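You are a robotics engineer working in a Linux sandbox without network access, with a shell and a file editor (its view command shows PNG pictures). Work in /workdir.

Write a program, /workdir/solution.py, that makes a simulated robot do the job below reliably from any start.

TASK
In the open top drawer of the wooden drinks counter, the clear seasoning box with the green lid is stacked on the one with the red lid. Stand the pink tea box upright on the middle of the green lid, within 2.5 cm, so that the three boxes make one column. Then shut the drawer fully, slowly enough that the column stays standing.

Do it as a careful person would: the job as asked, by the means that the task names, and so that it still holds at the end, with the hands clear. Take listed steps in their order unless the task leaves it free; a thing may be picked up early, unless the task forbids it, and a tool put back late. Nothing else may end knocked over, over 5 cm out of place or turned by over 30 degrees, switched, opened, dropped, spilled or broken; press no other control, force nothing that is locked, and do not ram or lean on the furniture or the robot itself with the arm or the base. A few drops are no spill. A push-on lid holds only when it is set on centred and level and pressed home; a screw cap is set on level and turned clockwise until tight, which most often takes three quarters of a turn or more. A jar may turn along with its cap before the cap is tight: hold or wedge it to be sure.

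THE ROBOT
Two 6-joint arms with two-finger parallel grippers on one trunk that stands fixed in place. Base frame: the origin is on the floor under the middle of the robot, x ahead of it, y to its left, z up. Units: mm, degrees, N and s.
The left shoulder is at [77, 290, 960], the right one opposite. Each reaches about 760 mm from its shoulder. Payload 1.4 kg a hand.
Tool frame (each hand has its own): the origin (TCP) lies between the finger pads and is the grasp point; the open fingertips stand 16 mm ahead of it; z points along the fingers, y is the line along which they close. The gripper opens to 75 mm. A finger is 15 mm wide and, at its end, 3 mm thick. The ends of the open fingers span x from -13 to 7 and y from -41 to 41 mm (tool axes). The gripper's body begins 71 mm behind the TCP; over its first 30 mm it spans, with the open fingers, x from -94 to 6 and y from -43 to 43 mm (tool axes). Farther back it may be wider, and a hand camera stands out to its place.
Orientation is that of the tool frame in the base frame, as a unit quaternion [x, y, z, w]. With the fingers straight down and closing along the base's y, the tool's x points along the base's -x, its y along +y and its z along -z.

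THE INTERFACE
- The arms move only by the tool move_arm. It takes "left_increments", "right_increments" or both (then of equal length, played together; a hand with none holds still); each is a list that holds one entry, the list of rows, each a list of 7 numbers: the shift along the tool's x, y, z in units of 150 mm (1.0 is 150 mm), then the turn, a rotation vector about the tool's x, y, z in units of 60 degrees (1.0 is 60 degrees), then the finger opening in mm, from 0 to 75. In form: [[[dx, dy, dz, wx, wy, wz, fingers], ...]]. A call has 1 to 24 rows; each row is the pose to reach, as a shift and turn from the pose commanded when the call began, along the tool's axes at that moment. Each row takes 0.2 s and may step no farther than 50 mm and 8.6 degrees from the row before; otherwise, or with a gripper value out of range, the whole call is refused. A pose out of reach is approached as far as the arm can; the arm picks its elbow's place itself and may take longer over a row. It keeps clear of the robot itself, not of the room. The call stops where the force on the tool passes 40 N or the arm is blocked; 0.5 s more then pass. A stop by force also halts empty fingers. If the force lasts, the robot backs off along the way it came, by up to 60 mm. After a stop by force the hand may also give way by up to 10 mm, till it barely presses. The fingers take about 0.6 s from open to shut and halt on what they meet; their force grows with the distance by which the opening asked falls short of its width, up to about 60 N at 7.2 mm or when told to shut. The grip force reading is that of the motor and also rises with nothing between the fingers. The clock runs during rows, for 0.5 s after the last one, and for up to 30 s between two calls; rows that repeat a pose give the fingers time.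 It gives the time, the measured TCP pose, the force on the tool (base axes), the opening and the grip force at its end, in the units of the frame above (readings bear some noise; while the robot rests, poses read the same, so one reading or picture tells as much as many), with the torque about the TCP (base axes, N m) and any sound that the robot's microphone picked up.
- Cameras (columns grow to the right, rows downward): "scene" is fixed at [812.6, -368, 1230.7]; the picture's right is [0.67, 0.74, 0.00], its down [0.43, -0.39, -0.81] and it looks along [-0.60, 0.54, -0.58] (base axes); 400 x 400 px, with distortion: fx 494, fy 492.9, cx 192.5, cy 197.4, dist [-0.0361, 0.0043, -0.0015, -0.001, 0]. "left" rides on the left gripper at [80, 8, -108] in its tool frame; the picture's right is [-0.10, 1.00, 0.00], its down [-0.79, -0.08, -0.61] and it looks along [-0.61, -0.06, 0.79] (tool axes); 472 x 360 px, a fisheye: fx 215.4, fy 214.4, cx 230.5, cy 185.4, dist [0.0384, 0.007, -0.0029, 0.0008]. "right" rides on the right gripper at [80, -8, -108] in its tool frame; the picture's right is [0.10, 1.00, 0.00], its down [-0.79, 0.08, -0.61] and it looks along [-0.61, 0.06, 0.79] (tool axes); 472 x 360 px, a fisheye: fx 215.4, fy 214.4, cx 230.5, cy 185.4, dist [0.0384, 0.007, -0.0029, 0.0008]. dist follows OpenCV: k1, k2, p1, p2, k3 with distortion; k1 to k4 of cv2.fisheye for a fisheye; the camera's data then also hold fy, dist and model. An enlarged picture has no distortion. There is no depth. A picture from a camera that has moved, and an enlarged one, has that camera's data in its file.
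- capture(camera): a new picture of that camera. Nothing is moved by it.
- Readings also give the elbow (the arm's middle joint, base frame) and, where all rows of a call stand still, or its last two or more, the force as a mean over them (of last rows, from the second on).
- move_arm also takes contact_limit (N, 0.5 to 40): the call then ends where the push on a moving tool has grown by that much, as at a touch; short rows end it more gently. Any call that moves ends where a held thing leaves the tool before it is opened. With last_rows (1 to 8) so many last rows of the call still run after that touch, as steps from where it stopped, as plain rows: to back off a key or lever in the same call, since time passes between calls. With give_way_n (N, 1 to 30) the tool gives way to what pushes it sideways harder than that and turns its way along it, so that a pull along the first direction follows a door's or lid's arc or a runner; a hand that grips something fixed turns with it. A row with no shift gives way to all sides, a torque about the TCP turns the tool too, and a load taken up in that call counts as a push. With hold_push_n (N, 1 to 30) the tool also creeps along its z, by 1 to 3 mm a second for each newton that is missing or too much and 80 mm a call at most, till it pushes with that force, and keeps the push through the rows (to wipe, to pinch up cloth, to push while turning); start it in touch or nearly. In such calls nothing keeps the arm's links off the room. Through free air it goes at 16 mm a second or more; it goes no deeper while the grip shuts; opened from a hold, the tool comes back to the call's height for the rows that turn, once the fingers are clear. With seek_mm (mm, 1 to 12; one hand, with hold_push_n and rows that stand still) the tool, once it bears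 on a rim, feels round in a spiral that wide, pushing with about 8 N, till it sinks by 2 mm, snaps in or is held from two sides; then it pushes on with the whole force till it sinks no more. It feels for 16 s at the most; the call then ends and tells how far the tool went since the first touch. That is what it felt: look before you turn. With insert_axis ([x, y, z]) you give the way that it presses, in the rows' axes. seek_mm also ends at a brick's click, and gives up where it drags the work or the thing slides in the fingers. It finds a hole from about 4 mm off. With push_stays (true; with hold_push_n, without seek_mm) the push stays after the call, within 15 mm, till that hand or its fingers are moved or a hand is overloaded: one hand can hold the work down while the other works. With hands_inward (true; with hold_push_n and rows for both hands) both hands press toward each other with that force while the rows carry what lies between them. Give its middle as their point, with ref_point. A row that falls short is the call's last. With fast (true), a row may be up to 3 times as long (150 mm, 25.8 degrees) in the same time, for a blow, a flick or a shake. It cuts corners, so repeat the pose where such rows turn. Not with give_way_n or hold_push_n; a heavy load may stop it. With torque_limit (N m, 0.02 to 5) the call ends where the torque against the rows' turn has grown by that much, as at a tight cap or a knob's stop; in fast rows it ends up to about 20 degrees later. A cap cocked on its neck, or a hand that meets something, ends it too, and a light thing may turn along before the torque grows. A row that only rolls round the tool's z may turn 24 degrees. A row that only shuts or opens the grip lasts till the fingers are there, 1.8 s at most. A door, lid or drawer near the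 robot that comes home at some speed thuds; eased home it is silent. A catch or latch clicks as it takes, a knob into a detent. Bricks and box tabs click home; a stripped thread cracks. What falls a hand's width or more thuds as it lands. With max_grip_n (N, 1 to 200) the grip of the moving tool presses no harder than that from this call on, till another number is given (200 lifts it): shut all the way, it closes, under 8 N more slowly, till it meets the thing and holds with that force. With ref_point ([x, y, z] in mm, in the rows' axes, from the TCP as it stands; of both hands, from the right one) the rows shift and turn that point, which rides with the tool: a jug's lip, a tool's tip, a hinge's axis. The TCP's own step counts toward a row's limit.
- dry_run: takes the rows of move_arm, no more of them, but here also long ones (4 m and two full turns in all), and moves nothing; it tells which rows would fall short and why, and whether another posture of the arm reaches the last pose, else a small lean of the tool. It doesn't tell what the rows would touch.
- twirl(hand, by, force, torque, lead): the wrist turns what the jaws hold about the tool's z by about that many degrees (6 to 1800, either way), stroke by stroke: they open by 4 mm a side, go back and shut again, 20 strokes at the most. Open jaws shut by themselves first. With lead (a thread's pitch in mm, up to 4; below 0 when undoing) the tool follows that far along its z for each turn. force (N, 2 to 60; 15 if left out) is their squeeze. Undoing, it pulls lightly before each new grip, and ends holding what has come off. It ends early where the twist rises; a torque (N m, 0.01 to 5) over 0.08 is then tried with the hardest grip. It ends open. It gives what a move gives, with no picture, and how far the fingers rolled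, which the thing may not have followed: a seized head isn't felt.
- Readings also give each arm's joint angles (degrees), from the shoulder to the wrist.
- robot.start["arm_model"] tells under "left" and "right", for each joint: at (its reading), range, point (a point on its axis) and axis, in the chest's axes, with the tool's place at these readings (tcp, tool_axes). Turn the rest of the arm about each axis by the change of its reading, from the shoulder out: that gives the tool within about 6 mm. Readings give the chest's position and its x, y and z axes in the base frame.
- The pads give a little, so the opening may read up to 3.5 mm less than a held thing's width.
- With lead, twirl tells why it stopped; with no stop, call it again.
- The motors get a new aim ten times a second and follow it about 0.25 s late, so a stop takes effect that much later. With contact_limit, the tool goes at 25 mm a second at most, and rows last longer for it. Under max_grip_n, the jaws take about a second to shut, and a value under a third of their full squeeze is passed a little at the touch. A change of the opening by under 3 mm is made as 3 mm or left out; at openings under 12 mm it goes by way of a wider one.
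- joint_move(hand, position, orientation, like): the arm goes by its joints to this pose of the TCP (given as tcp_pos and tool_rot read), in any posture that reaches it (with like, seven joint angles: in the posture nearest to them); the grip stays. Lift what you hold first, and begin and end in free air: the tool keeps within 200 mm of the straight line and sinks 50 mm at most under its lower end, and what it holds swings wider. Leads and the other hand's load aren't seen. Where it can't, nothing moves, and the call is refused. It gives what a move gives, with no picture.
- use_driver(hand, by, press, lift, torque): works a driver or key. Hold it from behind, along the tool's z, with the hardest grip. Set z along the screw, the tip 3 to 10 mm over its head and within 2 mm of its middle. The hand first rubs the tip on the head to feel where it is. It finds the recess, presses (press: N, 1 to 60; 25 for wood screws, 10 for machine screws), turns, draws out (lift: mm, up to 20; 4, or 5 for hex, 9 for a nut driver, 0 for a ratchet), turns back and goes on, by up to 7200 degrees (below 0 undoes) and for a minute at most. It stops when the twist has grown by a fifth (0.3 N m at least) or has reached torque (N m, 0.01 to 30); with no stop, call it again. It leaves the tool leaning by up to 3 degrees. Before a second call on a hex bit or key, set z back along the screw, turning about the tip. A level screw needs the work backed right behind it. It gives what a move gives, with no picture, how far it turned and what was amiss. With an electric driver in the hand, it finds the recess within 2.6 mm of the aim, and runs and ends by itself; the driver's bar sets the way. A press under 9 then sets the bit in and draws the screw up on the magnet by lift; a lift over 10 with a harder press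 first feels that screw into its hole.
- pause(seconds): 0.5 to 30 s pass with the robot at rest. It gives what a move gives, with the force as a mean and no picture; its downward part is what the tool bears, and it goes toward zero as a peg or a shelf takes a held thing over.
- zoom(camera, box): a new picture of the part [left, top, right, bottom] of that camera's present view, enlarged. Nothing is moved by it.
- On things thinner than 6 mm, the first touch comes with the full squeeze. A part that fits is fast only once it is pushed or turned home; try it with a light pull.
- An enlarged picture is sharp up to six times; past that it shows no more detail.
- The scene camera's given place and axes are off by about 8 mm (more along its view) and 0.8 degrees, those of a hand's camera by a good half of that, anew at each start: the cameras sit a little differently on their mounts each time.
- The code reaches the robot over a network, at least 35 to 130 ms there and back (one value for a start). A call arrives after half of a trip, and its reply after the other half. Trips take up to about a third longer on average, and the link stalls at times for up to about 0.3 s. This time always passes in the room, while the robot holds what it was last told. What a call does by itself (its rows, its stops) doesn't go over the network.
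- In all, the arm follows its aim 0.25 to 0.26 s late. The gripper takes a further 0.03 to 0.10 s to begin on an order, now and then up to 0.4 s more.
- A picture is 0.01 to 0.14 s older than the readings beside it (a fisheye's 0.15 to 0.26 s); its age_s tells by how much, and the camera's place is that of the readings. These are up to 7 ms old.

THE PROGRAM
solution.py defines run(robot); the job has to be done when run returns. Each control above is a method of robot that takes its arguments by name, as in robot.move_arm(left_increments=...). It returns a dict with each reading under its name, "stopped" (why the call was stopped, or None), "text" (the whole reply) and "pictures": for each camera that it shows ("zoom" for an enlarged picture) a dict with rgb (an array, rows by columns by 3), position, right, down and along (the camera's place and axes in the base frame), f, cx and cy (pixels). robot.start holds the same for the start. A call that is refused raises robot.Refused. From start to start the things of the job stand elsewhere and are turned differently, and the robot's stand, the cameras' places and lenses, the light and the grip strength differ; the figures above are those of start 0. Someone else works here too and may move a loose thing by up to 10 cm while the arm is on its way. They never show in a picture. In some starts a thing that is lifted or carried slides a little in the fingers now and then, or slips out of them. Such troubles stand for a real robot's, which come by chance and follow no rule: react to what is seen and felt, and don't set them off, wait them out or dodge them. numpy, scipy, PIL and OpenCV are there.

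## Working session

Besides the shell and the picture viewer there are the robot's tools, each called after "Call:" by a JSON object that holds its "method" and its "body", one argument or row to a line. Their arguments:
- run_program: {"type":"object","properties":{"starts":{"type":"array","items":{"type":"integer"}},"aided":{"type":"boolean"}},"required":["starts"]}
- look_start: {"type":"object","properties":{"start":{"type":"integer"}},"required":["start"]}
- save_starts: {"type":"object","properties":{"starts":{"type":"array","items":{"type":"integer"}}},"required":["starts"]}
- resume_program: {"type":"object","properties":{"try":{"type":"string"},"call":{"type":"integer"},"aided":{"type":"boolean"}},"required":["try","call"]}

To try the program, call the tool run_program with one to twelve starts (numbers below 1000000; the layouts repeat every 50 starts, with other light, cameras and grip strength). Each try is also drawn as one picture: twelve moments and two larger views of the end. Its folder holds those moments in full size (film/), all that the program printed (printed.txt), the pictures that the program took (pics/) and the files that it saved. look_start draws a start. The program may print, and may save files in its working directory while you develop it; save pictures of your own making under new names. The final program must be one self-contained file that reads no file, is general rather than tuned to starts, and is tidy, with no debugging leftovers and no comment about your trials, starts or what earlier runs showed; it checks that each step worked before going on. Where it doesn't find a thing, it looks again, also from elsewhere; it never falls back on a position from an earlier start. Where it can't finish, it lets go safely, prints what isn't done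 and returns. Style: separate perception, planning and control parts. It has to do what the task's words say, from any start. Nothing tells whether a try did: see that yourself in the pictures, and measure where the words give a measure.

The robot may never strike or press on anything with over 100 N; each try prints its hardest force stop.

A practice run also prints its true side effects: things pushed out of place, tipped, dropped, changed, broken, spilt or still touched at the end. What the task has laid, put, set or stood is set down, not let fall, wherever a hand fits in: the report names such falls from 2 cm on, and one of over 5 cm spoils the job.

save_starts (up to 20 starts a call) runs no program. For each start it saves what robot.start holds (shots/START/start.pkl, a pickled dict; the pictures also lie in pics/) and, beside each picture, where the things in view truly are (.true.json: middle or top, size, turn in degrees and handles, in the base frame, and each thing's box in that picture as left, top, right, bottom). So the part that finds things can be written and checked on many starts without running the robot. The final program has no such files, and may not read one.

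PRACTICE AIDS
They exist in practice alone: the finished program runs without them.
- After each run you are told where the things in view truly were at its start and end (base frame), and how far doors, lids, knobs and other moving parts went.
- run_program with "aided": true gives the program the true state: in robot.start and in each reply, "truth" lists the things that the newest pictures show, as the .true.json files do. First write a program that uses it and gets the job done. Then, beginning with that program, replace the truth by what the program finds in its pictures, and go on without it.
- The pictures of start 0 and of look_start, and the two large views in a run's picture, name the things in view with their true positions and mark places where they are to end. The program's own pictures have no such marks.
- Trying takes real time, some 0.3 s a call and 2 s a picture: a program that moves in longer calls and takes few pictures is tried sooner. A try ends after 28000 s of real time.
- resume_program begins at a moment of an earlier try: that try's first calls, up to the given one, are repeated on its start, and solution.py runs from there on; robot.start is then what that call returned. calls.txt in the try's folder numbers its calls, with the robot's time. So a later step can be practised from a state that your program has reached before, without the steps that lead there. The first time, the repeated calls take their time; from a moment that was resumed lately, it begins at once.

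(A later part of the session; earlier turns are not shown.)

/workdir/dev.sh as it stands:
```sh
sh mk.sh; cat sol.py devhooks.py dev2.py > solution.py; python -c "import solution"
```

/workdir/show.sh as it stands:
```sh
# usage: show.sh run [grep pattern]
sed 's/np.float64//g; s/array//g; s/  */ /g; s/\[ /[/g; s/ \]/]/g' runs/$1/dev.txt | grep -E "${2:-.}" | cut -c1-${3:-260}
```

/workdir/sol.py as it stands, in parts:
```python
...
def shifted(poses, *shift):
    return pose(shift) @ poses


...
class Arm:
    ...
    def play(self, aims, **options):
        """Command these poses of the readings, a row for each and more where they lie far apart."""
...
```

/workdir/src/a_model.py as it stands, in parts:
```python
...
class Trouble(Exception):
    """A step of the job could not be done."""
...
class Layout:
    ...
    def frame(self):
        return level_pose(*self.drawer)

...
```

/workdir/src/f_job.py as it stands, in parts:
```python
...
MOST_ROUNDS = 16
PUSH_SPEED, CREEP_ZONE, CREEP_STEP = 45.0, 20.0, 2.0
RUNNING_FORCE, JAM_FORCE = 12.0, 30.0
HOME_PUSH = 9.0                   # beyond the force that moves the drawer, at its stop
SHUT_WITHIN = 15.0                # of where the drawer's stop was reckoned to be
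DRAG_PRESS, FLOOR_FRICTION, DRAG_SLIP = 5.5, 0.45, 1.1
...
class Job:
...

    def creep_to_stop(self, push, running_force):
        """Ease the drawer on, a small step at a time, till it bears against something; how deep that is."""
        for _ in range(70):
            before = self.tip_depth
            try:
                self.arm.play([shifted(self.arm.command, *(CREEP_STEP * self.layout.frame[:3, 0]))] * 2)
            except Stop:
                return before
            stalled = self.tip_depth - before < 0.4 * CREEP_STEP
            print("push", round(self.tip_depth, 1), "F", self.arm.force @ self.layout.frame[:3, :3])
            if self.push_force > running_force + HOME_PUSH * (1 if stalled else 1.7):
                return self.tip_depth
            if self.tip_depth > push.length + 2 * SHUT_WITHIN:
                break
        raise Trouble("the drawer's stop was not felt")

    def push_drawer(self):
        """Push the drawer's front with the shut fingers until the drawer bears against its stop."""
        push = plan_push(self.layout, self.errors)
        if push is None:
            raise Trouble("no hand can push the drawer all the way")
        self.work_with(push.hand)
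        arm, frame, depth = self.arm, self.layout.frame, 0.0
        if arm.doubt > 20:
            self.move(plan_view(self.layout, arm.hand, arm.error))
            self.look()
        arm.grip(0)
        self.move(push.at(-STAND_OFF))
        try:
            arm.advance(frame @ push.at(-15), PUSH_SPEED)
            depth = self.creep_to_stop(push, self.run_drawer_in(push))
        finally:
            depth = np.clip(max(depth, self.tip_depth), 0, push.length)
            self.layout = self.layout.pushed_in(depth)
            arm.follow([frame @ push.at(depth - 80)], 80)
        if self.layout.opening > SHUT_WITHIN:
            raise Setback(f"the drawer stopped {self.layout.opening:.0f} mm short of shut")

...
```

Call:
{"method": "run_program", "body": {
  "starts": [7,10,18,26,4,6],
  "aided": true
}}

```text
start 7: the program ran to its end; ended at 135 s after 68 calls; force stops 0; side effects: none; picture: runs/016_start7/film.png
truly, at the start (base frame, mm): lotus tea box middle [392.0, 192.0, 611.0], turned -135.0 degrees; lid of the sugar box middle [491.0, 39.0, 714.0], turned to -0.0 degrees (shut 0.0, open 110.0); top drawer of the drinks counter middle [479.0, 132.0, 647.0], slid to 300.0 (shut 0.0, open 391.0); sugar box middle [488.0, 35.0, 678.0], turned 135.0 degrees; bowl of soybeans middle [424.0, 467.0, 868.0], turned 135.0 degrees; lid of the salt box middle [491.0, 39.0, 642.0], turned to -0.0 degrees (shut 0.0, open 110.0); salt box middle [488.0, 35.0, 606.0], turned 135.0 degrees; juice jug middle [291.0, 560.0, 898.0], turned -135.0 degrees
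truly, at the end (base frame, mm): lotus tea box middle [703.0, 249.0, 755.0], turned -135.0 degrees; lid of the sugar box middle [704.0, 251.0, 714.0], turned to -0.0 degrees (shut 0.0, open 110.0); top drawer of the drinks counter middle [691.0, 344.0, 647.0], slid to -0.0 (shut 0.0, open 391.0); bowl of soybeans middle [424.0, 467.0, 868.0], turned 135.0 degrees; juice jug middle [291.0, 560.0, 898.0], turned -135.0 degrees
truly, parts that move: lid of the sugar box turns from 0 (shut) to 110 (open) degrees: -0 at the start, -0 to -0 on the way, -0 at the end; top drawer of the drinks counter slides from 0 (shut) to 391 (open) mm: 300 at the start, -0 to 300 on the way, -0 at the end; lid of the salt box turns from 0 (shut) to 110 (open) degrees: -0 at the start, -0 to -0 on the way, -0 at the end; second door of the drinks counter turns from 0 (shut) to 110 (open) degrees: 0 at the start, 0 to 0 on the way, 0 at the end; second drawer of the drinks counter slides from 0 (shut) to 391 (open) mm: 0 at the start, 0 to 0 on the way, 0 at the end; motor switch of the cane press turns from -12 (shut) to 12 (open) degrees: -12 at the start, -12 to -12 on the way, -12 at the end

start 10: the program ran to its end; ended at 172 s after 91 calls; force stops 0; side effects: none; picture: runs/016_start10/film.png
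truly, at the start (base frame, mm): lotus tea box middle [544.0, 45.0, 611.0], turned -135.0 degrees; lid of the sugar box middle [597.0, -68.0, 714.0], turned to -0.0 degrees (shut 0.0, open 110.0); top drawer of the drinks counter middle [585.0, 26.0, 647.0], slid to 300.0 (shut 0.0, open 391.0); bowl of soybeans middle [530.0, 361.0, 868.0], turned 135.0 degrees; juice jug middle [397.0, 454.0, 898.0], turned -135.0 degrees; sugar box middle [594.0, -71.0, 678.0], turned 135.0 degrees; lid of the salt box middle [597.0, -68.0, 642.0], turned to -0.0 degrees (shut 0.0, open 110.0)
truly, at the end (base frame, mm): lotus tea box middle [810.0, 140.0, 755.0], turned -135.0 degrees; lid of the sugar box middle [811.0, 146.0, 714.0], turned to -0.0 degrees (shut 0.0, open 110.0); top drawer of the drinks counter middle [797.0, 238.0, 647.0], slid to -0.0 (shut 0.0, open 391.0); juice jug middle [397.0, 454.0, 898.0], turned -135.0 degrees; motor switch of the cane press middle [331.0, 575.0, 1090.0], turned to -12.0 degrees (shut -12.0, open 12.0); bowl of soybeans middle [530.0, 361.0, 868.0], turned 135.0 degrees; front roller of the cane press middle [287.0, 726.0, 1080.0], turned to -0.0 degrees (shut 0.0, open 360.0)
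truly, parts that move: lid of the sugar box turns from 0 (shut) to 110 (open) degrees: -0 at the start, -0 to -0 on the way, -0 at the end; top drawer of the drinks counter slides from 0 (shut) to 391 (open) mm: 300 at the start, -0 to 300 on the way, -0 at the end; lid of the salt box turns from 0 (shut) to 110 (open) degrees: -0 at the start, -0 to -0 on the way, -0 at the end; motor switch of the cane press turns from -12 (shut) to 12 (open) degrees: -12 at the start, -12 to -12 on the way, -12 at the end; front roller of the cane press turns from 0 (shut) to 360 (open) degrees: -0 at the start, -0 to -0 on the way, -0 at the end; second drawer of the drinks counter slides from 0 (shut) to 391 (open) mm: 0 at the start, 0 to 0 on the way, 0 at the end; second door of the drinks counter turns from 0 (shut) to 110 (open) degrees: 0 at the start, 0 to 0 on the way, 0 at the end

start 18: the program ran to its end; ended at 229 s after 115 calls; force stops 0; side effects: none; picture: runs/016_start18/film.png
truly, at the start (base frame, mm): lotus tea box middle [549.0, 21.0, 611.0], turned -135.0 degrees; lid of the sugar box middle [597.0, -68.0, 714.0], turned to -0.0 degrees (shut 0.0, open 110.0); top drawer of the drinks counter middle [585.0, 26.0, 647.0], slid to 300.0 (shut 0.0, open 391.0); bowl of soybeans middle [530.0, 361.0, 868.0], turned 135.0 degrees; dessert bowl middle [627.0, 250.0, 866.0], turned 135.0 degrees; sugar box middle [594.0, -71.0, 678.0], turned 135.0 degrees; juice jug middle [397.0, 454.0, 898.0], turned -135.0 degrees; lid of the salt box middle [597.0, -68.0, 642.0], turned to -0.0 degrees (shut 0.0, open 110.0); salt box middle [594.0, -71.0, 606.0], turned 135.0 degrees; dessert bowl middle [723.0, 154.0, 866.0], turned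 135.0 degrees
truly, at the end (base frame, mm): lotus tea box middle [809.0, 138.0, 755.0], turned -135.0 degrees; lid of the sugar box middle [810.0, 145.0, 714.0], turned to -0.0 degrees (shut 0.0, open 110.0); top drawer of the drinks counter middle [797.0, 238.0, 647.0], slid to -0.0 (shut 0.0, open 391.0); juice jug middle [397.0, 454.0, 898.0], turned -135.0 degrees; bowl of soybeans middle [530.0, 361.0, 868.0], turned 135.0 degrees; dessert bowl middle [627.0, 250.0, 866.0], turned 135.0 degrees
truly, parts that move: lid of the sugar box turns from 0 (shut) to 110 (open) degrees: -0 at the start, -0 to -0 on the way, -0 at the end; top drawer of the drinks counter slides from 0 (shut) to 391 (open) mm: 300 at the start, -0 to 300 on the way, -0 at the end; lid of the salt box turns from 0 (shut) to 110 (open) degrees: -0 at the start, -0 to -0 on the way, -0 at the end; second drawer of the drinks counter slides from 0 (shut) to 391 (open) mm: 0 at the start, 0 to 0 on the way, 0 at the end; motor switch of the cane press turns from -12 (shut) to 12 (open) degrees: -12 at the start, -12 to -12 on the way, -12 at the end; front roller of the cane press turns from 0 (shut) to 360 (open) degrees: -0 at the start, -0 to -0 on the way, -0 at the end

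start 26: the program ran to its end; ended at 138 s after 72 calls; force stops 0; side effects: none; picture: runs/016_start26/film.png
truly, at the start (base frame, mm): lotus tea box middle [470.0, 39.0, 611.0], turned -135.0 degrees; lid of the sugar box middle [562.0, -32.0, 714.0], turned to -0.0 degrees (shut 0.0, open 110.0); top drawer of the drinks counter middle [550.0, 62.0, 647.0], slid to 300.0 (shut 0.0, open 391.0); sugar box middle [559.0, -35.0, 678.0], turned 135.0 degrees; bowl of soybeans middle [495.0, 396.0, 868.0], turned 135.0 degrees; lid of the salt box middle [562.0, -32.0, 642.0], turned to -0.0 degrees (shut 0.0, open 110.0); salt box middle [559.0, -35.0, 606.0], turned 135.0 degrees; juice jug middle [362.0, 489.0, 898.0], turned -135.0 degrees
truly, at the end (base frame, mm): lotus tea box middle [778.0, 180.0, 755.0], turned -118.0 degrees; lid of the sugar box middle [774.0, 180.0, 714.0], turned to -0.0 degrees (shut 0.0, open 110.0); top drawer of the drinks counter middle [762.0, 274.0, 647.0], slid to -0.0 (shut 0.0, open 391.0); juice jug middle [362.0, 489.0, 898.0], turned -135.0 degrees; bowl of soybeans middle [495.0, 396.0, 868.0], turned 135.0 degrees
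truly, parts that move: lid of the sugar box turns from 0 (shut) to 110 (open) degrees: -0 at the start, -0 to -0 on the way, -0 at the end; top drawer of the drinks counter slides from 0 (shut) to 391 (open) mm: 300 at the start, -0 to 300 on the way, -0 at the end; lid of the salt box turns from 0 (shut) to 110 (open) degrees: -0 at the start, -0 to -0 on the way, -0 at the end; second door of the drinks counter turns from 0 (shut) to 110 (open) degrees: 0 at the start, 0 to 0 on the way, 0 at the end; second drawer of the drinks counter slides from 0 (shut) to 391 (open) mm: 0 at the start, 0 to 0 on the way, 0 at the end; motor switch of the cane press turns from -12 (shut) to 12 (open) degrees: -12 at the start, -12 to -12 on the way, -12 at the end

start 4: the program ran to its end; ended at 163 s after 81 calls; force stops 0; side effects: none; picture: runs/016_start4/film.png
truly, at the start (base frame, mm): lotus tea box middle [461.0, 201.0, 611.0], turned -135.0 degrees; lid of the sugar box middle [526.0, 3.0, 714.0], turned to -0.0 degrees (shut 0.0, open 110.0); top drawer of the drinks counter middle [514.0, 97.0, 647.0], slid to 300.0 (shut 0.0, open 391.0); bowl of soybeans middle [460.0, 431.0, 868.0], turned 135.0 degrees; dessert bowl middle [614.0, 331.0, 866.0], turned 135.0 degrees; juice jug middle [326.0, 524.0, 898.0], turned -135.0 degrees; sugar box middle [523.0, 0.0, 678.0], turned 135.0 degrees; lid of the salt box middle [526.0, 3.0, 642.0], turned to -0.0 degrees (shut 0.0, open 110.0); dessert bowl middle [709.0, 235.0, 866.0], turned 135.0 degrees
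truly, at the end (base frame, mm): lotus tea box middle [741.0, 217.0, 755.0], turned -135.0 degrees; lid of the sugar box middle [739.0, 216.0, 714.0], turned to -0.0 degrees (shut 0.0, open 110.0); top drawer of the drinks counter middle [726.0, 309.0, 647.0], slid to -0.0 (shut 0.0, open 391.0); juice jug middle [326.0, 524.0, 898.0], turned -135.0 degrees; bowl of soybeans middle [460.0, 431.0, 868.0], turned 135.0 degrees; motor switch of the cane press middle [261.0, 645.0, 1090.0], turned to -12.0 degrees (shut -12.0, open 12.0); dessert bowl middle [614.0, 331.0, 866.0], turned 135.0 degrees
truly, parts that move: lid of the sugar box turns from 0 (shut) to 110 (open) degrees: -0 at the start, -0 to -0 on the way, -0 at the end; top drawer of the drinks counter slides from 0 (shut) to 391 (open) mm: 300 at the start, -0 to 300 on the way, -0 at the end; lid of the salt box turns from 0 (shut) to 110 (open) degrees: -0 at the start, -0 to -0 on the way, -0 at the end; motor switch of the cane press turns from -12 (shut) to 12 (open) degrees: -12 at the start, -12 to -12 on the way, -12 at the end

start 6: the program ran to its end; ended at 155 s after 78 calls; force stops 0; side effects: none; picture: runs/016_start6/film.png
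truly, at the start (base frame, mm): lotus tea box middle [383.0, 143.0, 611.0], turned -135.0 degrees; lid of the sugar box middle [526.0, 3.0, 714.0], turned to -0.0 degrees (shut 0.0, open 110.0); top drawer of the drinks counter middle [514.0, 97.0, 647.0], slid to 300.0 (shut 0.0, open 391.0); bowl of soybeans middle [460.0, 431.0, 868.0], turned 135.0 degrees; dessert bowl middle [612.0, 329.0, 866.0], turned 135.0 degrees; juice jug middle [326.0, 524.0, 898.0], turned -135.0 degrees; sugar box middle [523.0, 0.0, 678.0], turned 135.0 degrees; dessert bowl middle [707.0, 233.0, 866.0], turned 135.0 degrees; lid of the salt box middle [526.0, 3.0, 642.0], turned to -0.0 degrees (shut 0.0, open 110.0)
truly, at the end (base frame, mm): lotus tea box middle [742.0, 217.0, 755.0], turned -136.0 degrees; lid of the sugar box middle [739.0, 216.0, 714.0], turned to -0.0 degrees (shut 0.0, open 110.0); top drawer of the drinks counter middle [726.0, 309.0, 647.0], slid to -0.0 (shut 0.0, open 391.0); juice jug middle [326.0, 524.0, 898.0], turned -135.0 degrees; bowl of soybeans middle [460.0, 431.0, 868.0], turned 135.0 degrees; dessert bowl middle [612.0, 329.0, 866.0], turned 135.0 degrees
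truly, parts that move: lid of the sugar box turns from 0 (shut) to 110 (open) degrees: -0 at the start, -0 to -0 on the way, -0 at the end; top drawer of the drinks counter slides from 0 (shut) to 391 (open) mm: 300 at the start, -0 to 300 on the way, -0 at the end; lid of the salt box turns from 0 (shut) to 110 (open) degrees: -0 at the start, -0 to -0 on the way, -0 at the end; motor switch of the cane press turns from -12 (shut) to 12 (open) degrees: -12 at the start, -12 to -12 on the way, -12 at the end; second door of the drinks counter turns from 0 (shut) to 110 (open) degrees: 0 at the start, 0 to 0 on the way, 0 at the end; second drawer of the drinks counter slides from 0 (shut) to 391 (open) mm: 0 at the start, 0 to 0 on the way, 0 at the end
Trying again: the tea box has been moved.
```

```bash
cd /workdir && cat > sum.sh <<'E'
for r in runs/$1*; do r=$(basename $r); echo "== $r"; sh show.sh $r "^push|limit at|PLAN|Trying|Not done|FAIL" 120 | awk '{ if ($1=="push") printf "%s(%s) ", $2, $(NF-2); else if ($1=="PLAN") printf "[%s %s %s] ", $2,$3,($0 ~ /shift None/ ? "pick":"") ; else if ($1=="LOOK") printf "F%s ",$2; else print substr($0,1,110) }' | tr -d '[' ; echo; done
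E
sh sum.sh 016; python q8.py 016_ | cut -c1-200
```

```text
== 016_start10
left m-0.3 ] left m-0.0 ] right m-0.7 pick] right m-0.5 pick] F#37 plan_push ('left', ] 8.0(-7.) 18.0(-10.2) 56.4(-9.5) 99.4(-11.1) 139.0(-10.6) 182.1(-11.4) 222.0(-11.3) 262.5(-11.5) 282.4(-11.6) 283.4(-12.8) 286.2(-11.4) 287.6(-12.7) 290.0(-12.2) 290.9(-12.3) 293.2(-12.9) 295.3(-13.6) 297.4(-12.3) 299.0(-12.4) 301.6(-12.9) 303.5(-12.3) 305.6(-13.2) 307.5(-12.2) 309.4(-12.7) 311.5(-12.5) 313.5(-12.9) 314.5(-13.1) 314.7(-14.3) 314.9(-15.8) 315.1(-16.2) 315.7(-17.1) 315.9(-17.) 316.0(-18.1) 316.3(-19.2) 316.2(-20.7) 
== 016_start18
left m0.3 ] left m0.5 ] right m-0.3 pick] left m0.2 ] left m0.4 ] right m-0.6 pick] left m0.3 ] left m0.4 ] right m-0.4 pick] right m-0.4 pick] F#77 plan_push ('right', ] 14.2(-7.2) 53.2(-7.3) 92.0(-7.6) 132.3(-8.2) 173.3(-9.8) 214.6(-9.8) 256.8(-11.) 281.9(-13.) 283.8(-11.5) 285.7(-11.9) 288.0(-10.4) 290.9(-16.2) 292.9(-12.2) 294.9(-11.9) 296.2(-12.3) 298.7(-13.4) 299.0(-20.5) 
== 016_start26
left m-1.8 ] left m-1.3 ] right m-0.9 pick] right m-0.7 pick] F#36 plan_push ('right', ] 13.6(-10.1) 53.3(-11.6) 94.5(-12.7) 135.3(-12.5) 177.2(-12.) 219.0(-12.) 259.3(-13.5) 283.6(-13.4) 286.3(-14.2) 288.1(-13.9) 290.6(-18.) 292.7(-14.9) 293.9(-14.2) 296.2(-15.1) 298.6(-14.8) 299.2(-22.7) 
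== 016_start4
right m0.6 ] right m0.6 ] left m-0.0 pick] right m-0.3 pick] right m-0.1 pick] F#38 plan_push ('right', ] 13.5(-10.) 52.6(-12.3) 92.5(-11.) 133.1(-11.8) 174.0(-14.4) 214.6(-13.3) 255.1(-14.) 281.5(-19.4) 284.2(-14.9) 285.9(-14.1) 288.4(-15.1) 290.0(-20.6) 292.4(-15.7) 294.1(-15.) 296.3(-14.6) 298.3(-15.4) 300.6(-15.7) 303.2(-14.7) 304.8(-16.3) 307.0(-14.8) 309.1(-17.8) 309.4(-24.) 
== 016_start6
left m-1.4 ] left m-0.7 ] Trying again: the tea box has been moved.
right m-0.9 pick] right m-0.5 pick] F#27 plan_push ('left', ] -2.4(-8.9) 35.2(-8.9) 74.1(-7.5) 111.9(-8.9) 153.1(-7.7) 191.3(-8.7) 230.4(-8.6) 270.8(-9.5) 281.8(-9.7) 283.0(-10.7) 286.1(-10.4) 288.4(-10.5) 290.4(-9.8) 293.4(-9.4) 294.1(-9.6) 295.5(-10.) 298.5(-10.) 299.8(-9.9) 301.3(-10.1) 301.5(-11.7) 301.8(-12.) 301.9(-12.9) 302.1(-13.4) 302.3(-14.4) 302.6(-13.3) 302.7(-14.5) 302.8(-16.8) 302.9(-15.9) 303.2(-17.7) 303.4(-18.2) 
== 016_start7
left m1.3 ] left m1.6 ] left m0.9 pick] F#32 plan_push ('right', ] 16.8(-7.4) 57.1(-7.1) 97.4(-8.2) 139.7(-9.3) 182.7(-9.6) 225.2(-9.6) 266.9(-10.4) 279.0(-11.1) 281.8(-14.3) 283.7(-14.3) 285.4(-12.1) 288.2(-11.9) 289.6(-11.2) 290.1(-21.2) 
016_start6 #11 ok  e [2.  8.9 0.5] lid [130.3 -75.    0.1] op 300 wo1.00/82 li1.00/124 te0.80/424 1.6s
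93 looks
```

View /workdir/runs/016_start10/film.png

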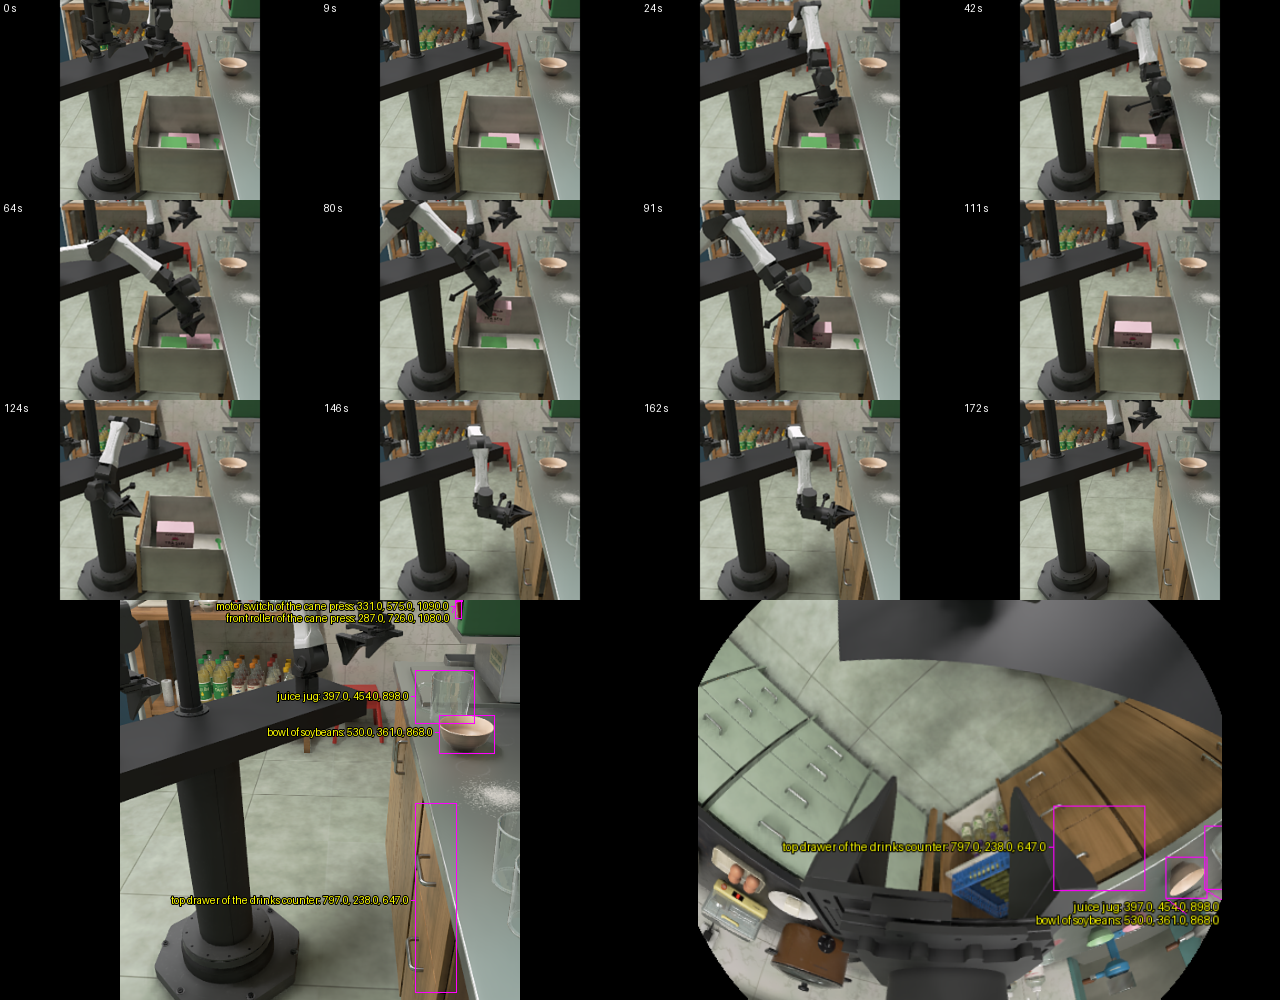

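```bash
cd /workdir && python - <<'E'
s=open('src/f_job.py').read()
i=s.index('    def creep_to_stop');j=s.index('    def push_drawer')
s=s[:i]+'''    def creep_to_stop(self, push, running_force):
        """Ease the drawer on, a small step at a time, till it bears against something; how deep that is."""
        was_hard = False
        for _ in range(80):
            before, step = self.tip_depth, CREEP_STEP / 2 if was_hard else CREEP_STEP
            try:
                self.arm.play([shifted(self.arm.command, *(step * self.layout.frame[:3, 0]))] * 2)
            except Stop:
                return before
            hard = self.push_force > running_force + HOME_PUSH
            print("push", round(self.tip_depth, 1), "F", self.arm.force @ self.layout.frame[:3, :3])
            if hard and (self.push_force > JAM_FORCE or (was_hard and self.tip_depth - before < 0.5 * step)):
                return self.tip_depth
            if self.tip_depth > push.length + 2 * SHUT_WITHIN:
                break
            was_hard = hard
        raise Trouble("the drawer's stop was not felt")

'''+s[j:]
s=s.replace("45.0, 20.0, 2.0","45.0, 24.0, 2.0").replace("SHUT_WITHIN = 15.0","SHUT_WITHIN = 20.0").replace("HOME_PUSH = 9.0","HOME_PUSH = 8.0")
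open('src/f_job.py','w').write(s)
E
sh dev.sh
```

```text
(no output)
```

Call:
{"method": "run_program", "body": {
  "starts": [8,9,11,14,16,19,20,21],
  "aided": true
}}

```text
start 8: the program ran to its end; ended at 192 s after 103 calls; force stops 0; side effects: none; picture: runs/017_start8/film.png
truly, at the start (base frame, mm): lotus tea box middle [392.0, 197.0, 611.0], turned -135.0 degrees; lid of the sugar box middle [491.0, 39.0, 714.0], turned to -0.0 degrees (shut 0.0, open 110.0); top drawer of the drinks counter middle [479.0, 132.0, 647.0], slid to 300.0 (shut 0.0, open 391.0); dessert bowl middle [517.0, 305.0, 866.0], turned 135.0 degrees; dessert bowl middle [612.0, 209.0, 866.0], turned 135.0 degrees; bowl of soybeans middle [424.0, 467.0, 868.0], turned 135.0 degrees; sugar box middle [488.0, 35.0, 678.0], turned 135.0 degrees; lid of the salt box middle [491.0, 39.0, 642.0], turned to -0.0 degrees (shut 0.0, open 110.0); juice jug middle [291.0, 560.0, 898.0], turned -135.0 degrees; salt box middle [488.0, 35.0, 606.0], turned 135.0 degrees; dessert spoon middle [537.0, 269.0, 575.0], turned 135.0 degrees; dessert spoon middle [591.0, 151.0, 575.0], turned 135.0 degrees; dessert spoon middle [570.0, 307.0, 575.0], turned 135.0 degrees; dessert spoon middle [607.0, 340.0, 575.0], turned 135.0 degrees
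truly, at the end (base frame, mm): lotus tea box middle [705.0, 251.0, 755.0], turned -134.0 degrees; lid of the sugar box middle [703.0, 251.0, 714.0], turned to -0.0 degrees (shut 0.0, open 110.0); top drawer of the drinks counter middle [691.0, 344.0, 647.0], slid to -0.0 (shut 0.0, open 391.0); bowl of soybeans middle [424.0, 467.0, 868.0], turned 135.0 degrees; juice jug middle [291.0, 560.0, 898.0], turned -135.0 degrees; dessert bowl middle [517.0, 305.0, 866.0], turned 135.0 degrees; dessert bowl middle [612.0, 209.0, 866.0], turned 135.0 degrees
truly, parts that move: lid of the sugar box turns from 0 (shut) to 110 (open) degrees: -0 at the start, -0 to -0 on the way, -0 at the end; top drawer of the drinks counter slides from 0 (shut) to 391 (open) mm: 300 at the start, -0 to 300.1 on the way, -0 at the end; lid of the salt box turns from 0 (shut) to 110 (open) degrees: -0 at the start, -0 to -0 on the way, -0 at the end; second door of the drinks counter turns from 0 (shut) to 110 (open) degrees: 0 at the start, 0 to 0 on the way, 0 at the end; motor switch of the cane press turns from -12 (shut) to 12 (open) degrees: -12 at the start, -12 to -12 on the way, -12 at the end; second drawer of the drinks counter slides from 0 (shut) to 391 (open) mm: 0 at the start, 0 to 0 on the way, 0 at the end
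Trying again: the tea box has been moved.

start 9: the program ran to its end; ended at 138 s after 71 calls; force stops 0; side effects: none; picture: runs/017_start9/film.png
truly, at the start (base frame, mm): lotus tea box middle [442.0, 141.0, 611.0], turned -135.0 degrees; lid of the sugar box middle [526.0, -68.0, 714.0], turned to -0.0 degrees (shut 0.0, open 110.0); top drawer of the drinks counter middle [514.0, 26.0, 647.0], slid to 300.0 (shut 0.0, open 391.0); bowl of soybeans middle [460.0, 361.0, 868.0], turned 135.0 degrees; juice jug middle [326.0, 454.0, 898.0], turned -135.0 degrees; sugar box middle [523.0, -71.0, 678.0], turned 135.0 degrees; lid of the salt box middle [526.0, -68.0, 642.0], turned to -0.0 degrees (shut 0.0, open 110.0); dessert bowl middle [697.0, 343.0, 866.0], turned 135.0 degrees; dessert spoon middle [572.0, 163.0, 575.0], turned 135.0 degrees; salt box middle [523.0, -71.0, 606.0], turned 135.0 degrees; dessert spoon middle [605.0, 201.0, 575.0], turned 135.0 degrees; dessert bowl middle [792.0, 247.0, 866.0], turned 135.0 degrees; dessert spoon middle [627.0, 45.0, 575.0], turned 135.0 degrees
truly, at the end (base frame, mm): lotus tea box middle [741.0, 148.0, 755.0], turned -135.0 degrees; lid of the sugar box middle [739.0, 145.0, 714.0], turned to -0.0 degrees (shut 0.0, open 110.0); top drawer of the drinks counter middle [726.0, 238.0, 647.0], slid to -0.0 (shut 0.0, open 391.0); juice jug middle [326.0, 454.0, 898.0], turned -135.0 degrees; bowl of soybeans middle [460.0, 361.0, 868.0], turned 135.0 degrees
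truly, parts that move: lid of the sugar box turns from 0 (shut) to 110 (open) degrees: -0 at the start, -0 to -0 on the way, -0 at the end; top drawer of the drinks counter slides from 0 (shut) to 391 (open) mm: 300 at the start, -0 to 300 on the way, -0 at the end; lid of the salt box turns from 0 (shut) to 110 (open) degrees: -0 at the start, -0 to -0 on the way, -0 at the end; motor switch of the cane press turns from -12 (shut) to 12 (open) degrees: -12 at the start, -12 to -12 on the way, -12 at the end; front roller of the cane press turns from 0 (shut) to 360 (open) degrees: -0 at the start, -0 to -0 on the way, -0 at the end; second door of the drinks counter turns from 0 (shut) to 110 (open) degrees: 0 at the start, 0 to 0 on the way, 0 at the end; second drawer of the drinks counter slides from 0 (shut) to 391 (open) mm: 0 at the start, 0 to 0 on the way, 0 at the end

start 11: the program ran to its end; ended at 160 s after 90 calls; force stops 0; side effects: none; picture: runs/017_start11/film.png
truly, at the start (base frame, mm): lotus tea box middle [498.0, 96.0, 611.0], turned -135.0 degrees; lid of the sugar box middle [597.0, -68.0, 714.0], turned to -0.0 degrees (shut 0.0, open 110.0); top drawer of the drinks counter middle [585.0, 26.0, 647.0], slid to 300.0 (shut 0.0, open 391.0); bowl of soybeans middle [530.0, 361.0, 868.0], turned 135.0 degrees; juice jug middle [397.0, 454.0, 898.0], turned -135.0 degrees; dessert bowl middle [701.0, 277.0, 866.0], turned 135.0 degrees; sugar box middle [594.0, -71.0, 678.0], turned 135.0 degrees; lid of the salt box middle [597.0, -68.0, 642.0], turned to -0.0 degrees (shut 0.0, open 110.0); dessert spoon middle [643.0, 163.0, 575.0], turned 135.0 degrees; salt box middle [594.0, -71.0, 606.0], turned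 135.0 degrees; dessert bowl middle [797.0, 182.0, 866.0], turned 135.0 degrees; dessert spoon middle [676.0, 201.0, 575.0], turned 135.0 degrees
truly, at the end (base frame, mm): lotus tea box middle [810.0, 145.0, 755.0], turned -134.0 degrees; lid of the sugar box middle [811.0, 146.0, 714.0], turned to -0.0 degrees (shut 0.0, open 110.0); top drawer of the drinks counter middle [797.0, 238.0, 647.0], slid to -0.0 (shut 0.0, open 391.0); juice jug middle [397.0, 454.0, 898.0], turned -135.0 degrees; bowl of soybeans middle [530.0, 361.0, 868.0], turned 135.0 degrees
truly, parts that move: lid of the sugar box turns from 0 (shut) to 110 (open) degrees: -0 at the start, -0 to -0 on the way, -0 at the end; top drawer of the drinks counter slides from 0 (shut) to 391 (open) mm: 300 at the start, -0 to 300 on the way, -0 at the end; lid of the salt box turns from 0 (shut) to 110 (open) degrees: -0 at the start, -0 to -0 on the way, -0 at the end; motor switch of the cane press turns from -12 (shut) to 12 (open) degrees: -12 at the start, -12 to -12 on the way, -12 at the end; front roller of the cane press turns from 0 (shut) to 360 (open) degrees: -0 at the start, -0 to -0 on the way, -0 at the end; second door of the drinks counter turns from 0 (shut) to 110 (open) degrees: 0 at the start, 0 to 0 on the way, 0 at the end; second drawer of the drinks counter slides from 0 (shut) to 391 (open) mm: 0 at the start, 0 to 0 on the way, 0 at the end

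start 14: the program ran to its end; ended at 134 s after 69 calls; force stops 0; side effects: none; picture: runs/017_start14/film.png
truly, at the start (base frame, mm): lotus tea box middle [432.0, 104.0, 611.0], turned -135.0 degrees; lid of the sugar box middle [526.0, -68.0, 714.0], turned to -0.0 degrees (shut 0.0, open 110.0); top drawer of the drinks counter middle [514.0, 26.0, 647.0], slid to 300.0 (shut 0.0, open 391.0); bowl of soybeans middle [460.0, 361.0, 868.0], turned 135.0 degrees; juice jug middle [326.0, 454.0, 898.0], turned -135.0 degrees; sugar box middle [523.0, -71.0, 678.0], turned 135.0 degrees; lid of the salt box middle [526.0, -68.0, 642.0], turned to -0.0 degrees (shut 0.0, open 110.0); dessert bowl middle [646.0, 293.0, 866.0], turned 135.0 degrees; salt box middle [523.0, -71.0, 606.0], turned 135.0 degrees; dessert bowl middle [742.0, 197.0, 866.0], turned 135.0 degrees; takeaway cup middle [792.0, 14.0, 890.0], turned 135.0 degrees; dessert spoon middle [572.0, 163.0, 575.0], turned 135.0 degrees
truly, at the end (base frame, mm): lotus tea box middle [738.0, 145.0, 755.0], turned -135.0 degrees; lid of the sugar box middle [739.0, 145.0, 714.0], turned to -0.0 degrees (shut 0.0, open 110.0); top drawer of the drinks counter middle [726.0, 238.0, 647.0], slid to -0.0 (shut 0.0, open 391.0); juice jug middle [326.0, 454.0, 898.0], turned -135.0 degrees; bowl of soybeans middle [460.0, 361.0, 868.0], turned 135.0 degrees; dessert bowl middle [646.0, 293.0, 866.0], turned 135.0 degrees
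truly, parts that move: lid of the sugar box turns from 0 (shut) to 110 (open) degrees: -0 at the start, -0 to -0 on the way, -0 at the end; top drawer of the drinks counter slides from 0 (shut) to 391 (open) mm: 300 at the start, -0 to 300 on the way, -0 at the end; lid of the salt box turns from 0 (shut) to 110 (open) degrees: -0 at the start, -0 to -0 on the way, -0 at the end; motor switch of the cane press turns from -12 (shut) to 12 (open) degrees: -12 at the start, -12 to -12 on the way, -12 at the end; second door of the drinks counter turns from 0 (shut) to 110 (open) degrees: 0 at the start, 0 to 0 on the way, 0 at the end; second drawer of the drinks counter slides from 0 (shut) to 391 (open) mm: 0 at the start, 0 to 0 on the way, 0 at the end; front roller of the cane press turns from 0 (shut) to 360 (open) degrees: -0 at the start, -0 to -0 on the way, -0 at the end

start 16: the program ran to its end; ended at 129 s after 66 calls; force stops 0; side effects: none; picture: runs/017_start16/film.png
truly, at the start (base frame, mm): lotus tea box middle [446.0, 114.0, 611.0], turned -135.0 degrees; lid of the sugar box middle [526.0, -68.0, 714.0], turned to -0.0 degrees (shut 0.0, open 110.0); top drawer of the drinks counter middle [514.0, 26.0, 647.0], slid to 300.0 (shut 0.0, open 391.0); dessert bowl middle [546.0, 192.0, 866.0], turned 135.0 degrees; bowl of soybeans middle [460.0, 361.0, 868.0], turned 135.0 degrees; juice jug middle [326.0, 454.0, 898.0], turned -135.0 degrees; dessert bowl middle [641.0, 97.0, 866.0], turned 135.0 degrees; sugar box middle [523.0, -71.0, 678.0], turned 135.0 degrees; lid of the salt box middle [526.0, -68.0, 642.0], turned to -0.0 degrees (shut 0.0, open 110.0); salt box middle [523.0, -71.0, 606.0], turned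 135.0 degrees; dessert spoon middle [572.0, 163.0, 575.0], turned 135.0 degrees; dessert spoon middle [605.0, 201.0, 575.0], turned 135.0 degrees
truly, at the end (base frame, mm): lotus tea box middle [745.0, 148.0, 755.0], turned -134.0 degrees; lid of the sugar box middle [740.0, 145.0, 714.0], turned to -0.0 degrees (shut 0.0, open 110.0); top drawer of the drinks counter middle [726.0, 238.0, 647.0], slid to -0.0 (shut 0.0, open 391.0); juice jug middle [326.0, 454.0, 898.0], turned -135.0 degrees; bowl of soybeans middle [460.0, 361.0, 868.0], turned 135.0 degrees; dessert bowl middle [546.0, 192.0, 866.0], turned 135.0 degrees
truly, parts that move: lid of the sugar box turns from 0 (shut) to 110 (open) degrees: -0 at the start, -0 to -0 on the way, -0 at the end; top drawer of the drinks counter slides from 0 (shut) to 391 (open) mm: 300 at the start, -0 to 300 on the way, -0 at the end; lid of the salt box turns from 0 (shut) to 110 (open) degrees: -0 at the start, -0 to -0 on the way, -0 at the end; front roller of the cane press turns from 0 (shut) to 360 (open) degrees: -0 at the start, -0 to -0 on the way, -0 at the end; motor switch of the cane press turns from -12 (shut) to 12 (open) degrees: -12 at the start, -12 to -12 on the way, -12 at the end

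start 19: the program ran to its end; ended at 148 s after 75 calls; force stops 0; side effects: none; picture: runs/017_start19/film.png
truly, at the start (base frame, mm): lotus tea box middle [486.0, 95.0, 611.0], turned -135.0 degrees; lid of the sugar box middle [526.0, -68.0, 714.0], turned to -0.0 degrees (shut 0.0, open 110.0); top drawer of the drinks counter middle [514.0, 26.0, 647.0], slid to 300.0 (shut 0.0, open 391.0); dessert bowl middle [545.0, 192.0, 866.0], turned 135.0 degrees; bowl of soybeans middle [460.0, 361.0, 868.0], turned 135.0 degrees; sugar box middle [523.0, -71.0, 678.0], turned 135.0 degrees; lid of the salt box middle [526.0, -68.0, 642.0], turned to -0.0 degrees (shut 0.0, open 110.0); dessert bowl middle [641.0, 96.0, 866.0], turned 135.0 degrees; juice jug middle [326.0, 454.0, 898.0], turned -135.0 degrees; salt box middle [523.0, -71.0, 606.0], turned 135.0 degrees; dessert spoon middle [572.0, 163.0, 575.0], turned 135.0 degrees; takeaway cup middle [792.0, 14.0, 890.0], turned 135.0 degrees
truly, at the end (base frame, mm): lotus tea box middle [737.0, 143.0, 755.0], turned -135.0 degrees; lid of the sugar box middle [739.0, 144.0, 714.0], turned to -0.0 degrees (shut 0.0, open 110.0); top drawer of the drinks counter middle [726.0, 238.0, 647.0], slid to -0.0 (shut 0.0, open 391.0); juice jug middle [326.0, 454.0, 898.0], turned -135.0 degrees; bowl of soybeans middle [460.0, 361.0, 868.0], turned 135.0 degrees; dessert bowl middle [545.0, 192.0, 866.0], turned 135.0 degrees
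truly, parts that move: lid of the sugar box turns from 0 (shut) to 110 (open) degrees: -0 at the start, -0 to -0 on the way, -0 at the end; top drawer of the drinks counter slides from 0 (shut) to 391 (open) mm: 300 at the start, -0 to 300 on the way, -0 at the end; lid of the salt box turns from 0 (shut) to 110 (open) degrees: -0 at the start, -0 to -0 on the way, -0 at the end; motor switch of the cane press turns from -12 (shut) to 12 (open) degrees: -12 at the start, -12 to -12 on the way, -12 at the end; front roller of the cane press turns from 0 (shut) to 360 (open) degrees: -0 at the start, -0 to -0 on the way, -0 at the end
Trying again: the tea box has been moved.

start 20: the program ran to its end; ended at 179 s after 93 calls; force stops 0; side effects: none; picture: runs/017_start20/film.png
truly, at the start (base frame, mm): lotus tea box middle [438.0, 132.0, 611.0], turned -135.0 degrees; lid of the sugar box middle [526.0, 3.0, 714.0], turned to -0.0 degrees (shut 0.0, open 110.0); top drawer of the drinks counter middle [514.0, 97.0, 647.0], slid to 300.0 (shut 0.0, open 391.0); dessert bowl middle [549.0, 267.0, 866.0], turned 135.0 degrees; bowl of soybeans middle [460.0, 431.0, 868.0], turned 135.0 degrees; dessert bowl middle [645.0, 171.0, 866.0], turned 135.0 degrees; sugar box middle [523.0, 0.0, 678.0], turned 135.0 degrees; juice jug middle [326.0, 524.0, 898.0], turned -135.0 degrees; lid of the salt box middle [526.0, 3.0, 642.0], turned to -0.0 degrees (shut 0.0, open 110.0); salt box middle [523.0, 0.0, 606.0], turned 135.0 degrees; dessert spoon middle [572.0, 234.0, 575.0], turned 135.0 degrees; dessert spoon middle [605.0, 272.0, 575.0], turned 135.0 degrees; dessert spoon middle [627.0, 116.0, 575.0], turned 135.0 degrees; dessert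 spoon middle [643.0, 305.0, 575.0], turned 135.0 degrees
truly, at the end (base frame, mm): lotus tea box middle [742.0, 217.0, 755.0], turned -135.0 degrees; lid of the sugar box middle [740.0, 217.0, 714.0], turned to -0.0 degrees (shut 0.0, open 110.0); top drawer of the drinks counter middle [726.0, 309.0, 647.0], slid to -0.0 (shut 0.0, open 391.0); juice jug middle [326.0, 524.0, 898.0], turned -135.0 degrees; bowl of soybeans middle [460.0, 431.0, 868.0], turned 135.0 degrees; dessert bowl middle [549.0, 267.0, 866.0], turned 135.0 degrees
truly, parts that move: lid of the sugar box turns from 0 (shut) to 110 (open) degrees: -0 at the start, -0 to -0 on the way, -0 at the end; top drawer of the drinks counter slides from 0 (shut) to 391 (open) mm: 300 at the start, -0 to 300 on the way, -0 at the end; lid of the salt box turns from 0 (shut) to 110 (open) degrees: -0 at the start, -0 to -0 on the way, -0 at the end; motor switch of the cane press turns from -12 (shut) to 12 (open) degrees: -12 at the start, -12 to -12 on the way, -12 at the end; second drawer of the drinks counter slides from 0 (shut) to 391 (open) mm: 0 at the start, 0 to 0 on the way, 0 at the end
Trying again: the tea box has been moved.
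Trying again: stopped in row 6 (right hand): the held thing left the tool; the commanded pose is now the measu

start 21: the program ran to its end; ended at 37 s after 10 calls; force stops 0; side effects: none; picture: runs/017_start21/film.png
truly, at the start (base frame, mm): lotus tea box middle [421.0, -13.0, 611.0], turned -135.0 degrees; lid of the sugar box middle [526.0, -68.0, 714.0], turned to -0.0 degrees (shut 0.0, open 110.0); top drawer of the drinks counter middle [514.0, 26.0, 647.0], slid to 300.0 (shut 0.0, open 391.0); bowl of soybeans middle [460.0, 361.0, 868.0], turned 135.0 degrees; juice jug middle [326.0, 454.0, 898.0], turned -135.0 degrees; sugar box middle [523.0, -71.0, 678.0], turned 135.0 degrees; lid of the salt box middle [526.0, -68.0, 642.0], turned to -0.0 degrees (shut 0.0, open 110.0)
truly, at the end (base frame, mm): lotus tea box middle [376.0, 35.0, 611.0], turned -135.0 degrees; lid of the sugar box middle [526.0, -68.0, 714.0], turned to -0.0 degrees (shut 0.0, open 110.0); top drawer of the drinks counter middle [514.0, 26.0, 647.0], slid to 300.0 (shut 0.0, open 391.0); juice jug middle [326.0, 454.0, 898.0], turned -135.0 degrees; bowl of soybeans middle [460.0, 361.0, 868.0], turned 135.0 degrees
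truly, parts that move: lid of the sugar box turns from 0 (shut) to 110 (open) degrees: -0 at the start, -0 to -0 on the way, -0 at the end; top drawer of the drinks counter slides from 0 (shut) to 391 (open) mm: 300 at the start, 300 to 300 on the way, 300 at the end; lid of the salt box turns from 0 (shut) to 110 (open) degrees: -0 at the start, -0 to -0 on the way, -0 at the end
Trying again: the tea box has been moved.
Not done: no hand can get at the tea box.
```

```bash
cd /workdir && sh sum.sh 017 | cut -c1-900; sh show.sh 017_start21 "FOUND|LOOK|PLAN" 260; ls runs/017_start21; python q8.py 017_ | cut -c1-200
```

```text
== 017_start11
right m-0.0 ] right m0.1 ] right m-0.0 pick] F#32 plan_push ('left', ] 3.1(-10.8) 28.8(-11.4) 70.5(-10.3) 108.9(-10.3) 150.2(-9.4) 189.0(-10.) 229.1(-9.8) 269.5(-10.3) 278.3(-9.5) 280.3(-10.8) 282.6(-10.1) 285.0(-9.8) 285.7(-10.5) 287.0(-10.4) 290.1(-10.3) 291.8(-11.1) 293.3(-10.9) 296.8(-9.3) 298.4(-9.7) 300.3(-12.) 302.0(-10.2) 303.5(-10.7) 305.1(-11.4) 307.5(-11.2) 309.0(-11.9) 309.2(-11.6) 309.4(-12.7) 309.5(-13.3) 309.8(-14.2) 310.0(-14.9) 310.2(-15.9) 310.5(-16.2) 310.7(-16.8) 310.9(-17.8) 311.1(-18.3) 311.2(-18.7) 
== 017_start14
right m1.3 ] right m1.5 ] right m0.5 pick] F#31 plan_push ('right', ] 18.6(-7.) 60.2(-7.3) 99.3(-6.6) 140.0(-8.8) 182.1(-7.2) 223.8(-7.7) 264.4(-8.7) 278.7(-5.6) 280.3(-9.9) 282.2(-8.7) 284.1(-12.1) 287.0(-8.9) 288.2(-9.4) 290.6(-9.9) 292.4(-9.6) 294.6(-9.7) 296.0(-13.) 296.1(-16.4) 296.2(-17.4) 
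== 017_start16
right m1.4 ] right m1.5 ] right m0.3 pick] F#31 plan_push ('right', ] 15.7(-7.) 57.9(-8.9) 98.4(-8.6) 140.2(-6.8) 182.4(-9.3) 225.0(-9.4) 266.6(-10.3) 278.5(-9.8) 280.2(-9.9) 282.6(-10.6) 284.2(-13.9) 286.0(-9.5) 286.5(-16.6) 286.5(-18.2) 286.7(-20.) 
== 017_start19
right m0.6 pick] right m0.6 pick] Trying again: the tea box has been moved.
right m1.4 ] right m0.9 pick] F#34 plan_push ('right', ] 20.8(-4.8) 60.5(-5.9) 102.5(-6.3) 142.6(-6.3) 184.5(-7.2) 225.8(-6.2) 266.6(-9.1) 276.5(-9.2) 278.3(-8.5) 281.1(-8.4) 282.9(-9.4) 284.4(-8.9) 286.9(-6.) 288.6(-9.) 291.0(-13.8) 292.6(-12.6) 294.4(-8.7) 296.6(-12.3) 298.5(-10.3) 299.0(-9.2) 299.2(-17.) 299.3(-17.8) 
== 017_start20
right m-0.4 pick] right m-0.1 pick] Trying again: the tea box has been moved.
right m-0.1 pick] F#22 Trying again: stopped in row 6 (right hand): the held thing left the tool; the commanded pose is now the measu
right m-0.1 pick] F#38 plan_push ('left', ] -6.4(-11.2) 21.1(-10.4) 68.0(-9.5) 113.4(-13.2) 154.7(-10.5) 195.1(-11.2) 234.5(-10.7) 275.1(-11.5) 276.7(-12.6) 278.4(-12.2) 280.3(-13.2) 282.8(-12.2) 285.3(-11.4) 287.8(-12.7) 289.9(-12.3) 291.9(-11.5) 293.5(-11.4) 295.8(-11.8) 297.7(-13.3) 300.3(-13.2) 302.2(-12.5) 304.5(-11.5) 306.0(-13.6) 306.3(-13.5) 306.5(-15.2) 306.6(-13.4) 306.9(-15.6) 307.3(-16.) 307.5(-17.8) 307.8(-18.8) 308.1(-19.7) 308.6(-20.8) 308.7(-20.1) 
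== 017_start21
left m-0.6 ] left m-0.5 ] Trying again: the tea box has been moved.
plan_step None ] Not done: no hand can get at the tea box.

== 017_start8
left m1.2 ] left m1.5 ] Trying again: the tea box has been moved.
left m-0.5 ] left m-0.5 ] left m0.6 ] left m0.6 pick] plan_push ('right', ] 15.9(-6.4) 55.0(-7.5) 98.0(-4.8) 139.1(-6.1) 179.5(-6.6) 221.8(-10.2) 265.0(-10.) 279.1(-9.8) 281.5(-9.6) 284.4(-9.1) 286.1(-9.6) 288.0(-9.1) 289.7(-9.1) 291.4(-9.8) 293.4(-13.2) 293.4(-22.3) 293.5(-23.1) 
== 017_start9
right m1.0 ] right m0.8 ] right m0.8 pick] F#33 plan_push ('right', ] 16.2(-8.3) 56.2(-7.4) 97.8(-8.5) 138.3(-8.3) 178.8(-9.7) 220.5(-10.) 262.0(-9.8) 277.1(-11.5) 279.4(-10.7) 281.2(-11.4) 283.4(-11.) 285.8(-11.3) 288.0(-11.5) 289.9(-10.5) 291.6(-10.9) 291.9(-16.) 292.0(-19.1) 291.9(-20.6) 
FOUND Layout(drawer=([372.8, -105.7, 44.6]), opening=(299.49786923898245), lid=([131.6, -74. , 0.1]), tea=([95.9, 38.5, -0.6]), tea_size=(130.0, 65.0, 75.0), tea_foot=574.0) TRUE [380.4 -107.6]
PLAN left m-0.6 z [-1.1 -4.4 -8.9] x [-9.7 2.4 0.] p [22.8 18. 34.7] shift [25. 0. 0.] 2.1s
LOOK #5 ok d30 err [-5. 2.9 -1. -1.1 -0.2 0.8] at [122.5 41. 884.2] lid [130.8 -75. 0.2] op298 tea [93.6 37. 0.4] 574.0 TRUE (([95.6, 38.2, 611.]), 0, 0) pa0.93/466 le0.94/346 ri0.60/362 wo0.57/272 li1.00/220 te0.95/248 
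PLAN left m-0.5 z [-3.5 -2.5 -9.] x [-9.1 3.2 2.6] p [-5.3 19. 40.9] shift [17.7 17.7 0.] 1.2s
LOOK #7 ok d11 err [-4.6 2.2 -0.9 -0.9 0.2 0.4] at [88.9 54.9 698.9] lid [131.2 -74.9 0.1] op298 tea [96.8 95.9 0.2] 574.0 TRUE (([97.8, 103.9, 611.]), 0, 0) pa0.95/178 ri0.50/307 li1.00/98 te0.97/388 
LOOK #9 ok d11 err [-4.9 1.6 0. -1.4 -0.3 0.9] at [124.6 35.3 886.5] lid [130.9 -75.1 0.4] op298 tea [95. 105.8 0.1] 574.0 TRUE (([97.8, 103.9, 611.]), 0, 0) pa0.74/101 le0.99/357 ri0.59/339 wo0.61/304 li1.00/226 te0.98/254 
PLAN plan_step None
calls.txt
dev.txt
film
film.png
log.pkl
o_005.png
o_007.png
o_009.png
pics
printed.txt
solution.py
017_start19 #7 ok  e [  1.6 -18.1   0.5] lid [130.9 -75.   -0.1] op 301 wo1.00/88 li0.97/138 te0.92/435 1.5s
017_start20 #9 ok  e [-11.8  -3.9   0.5] lid [133.  -75.2  -0.3] op 302 wo1.00/133 li0.97/142 te0.89/428 1.9s
017_start21 #7 ok  e [-0.9 -8.1  0.5] lid [131.2 -74.9   0.1] op 298 pa0.95/178 ri0.50/307 li1.00/98 te0.97/388 1.6s
017_start8 #7 ok  e [19.6 -1.6  0.5] lid [133.1 -75.1  -0.1] op 302 wo1.00/94 li0.97/140 te0.93/378 1.5s
104 looks
```

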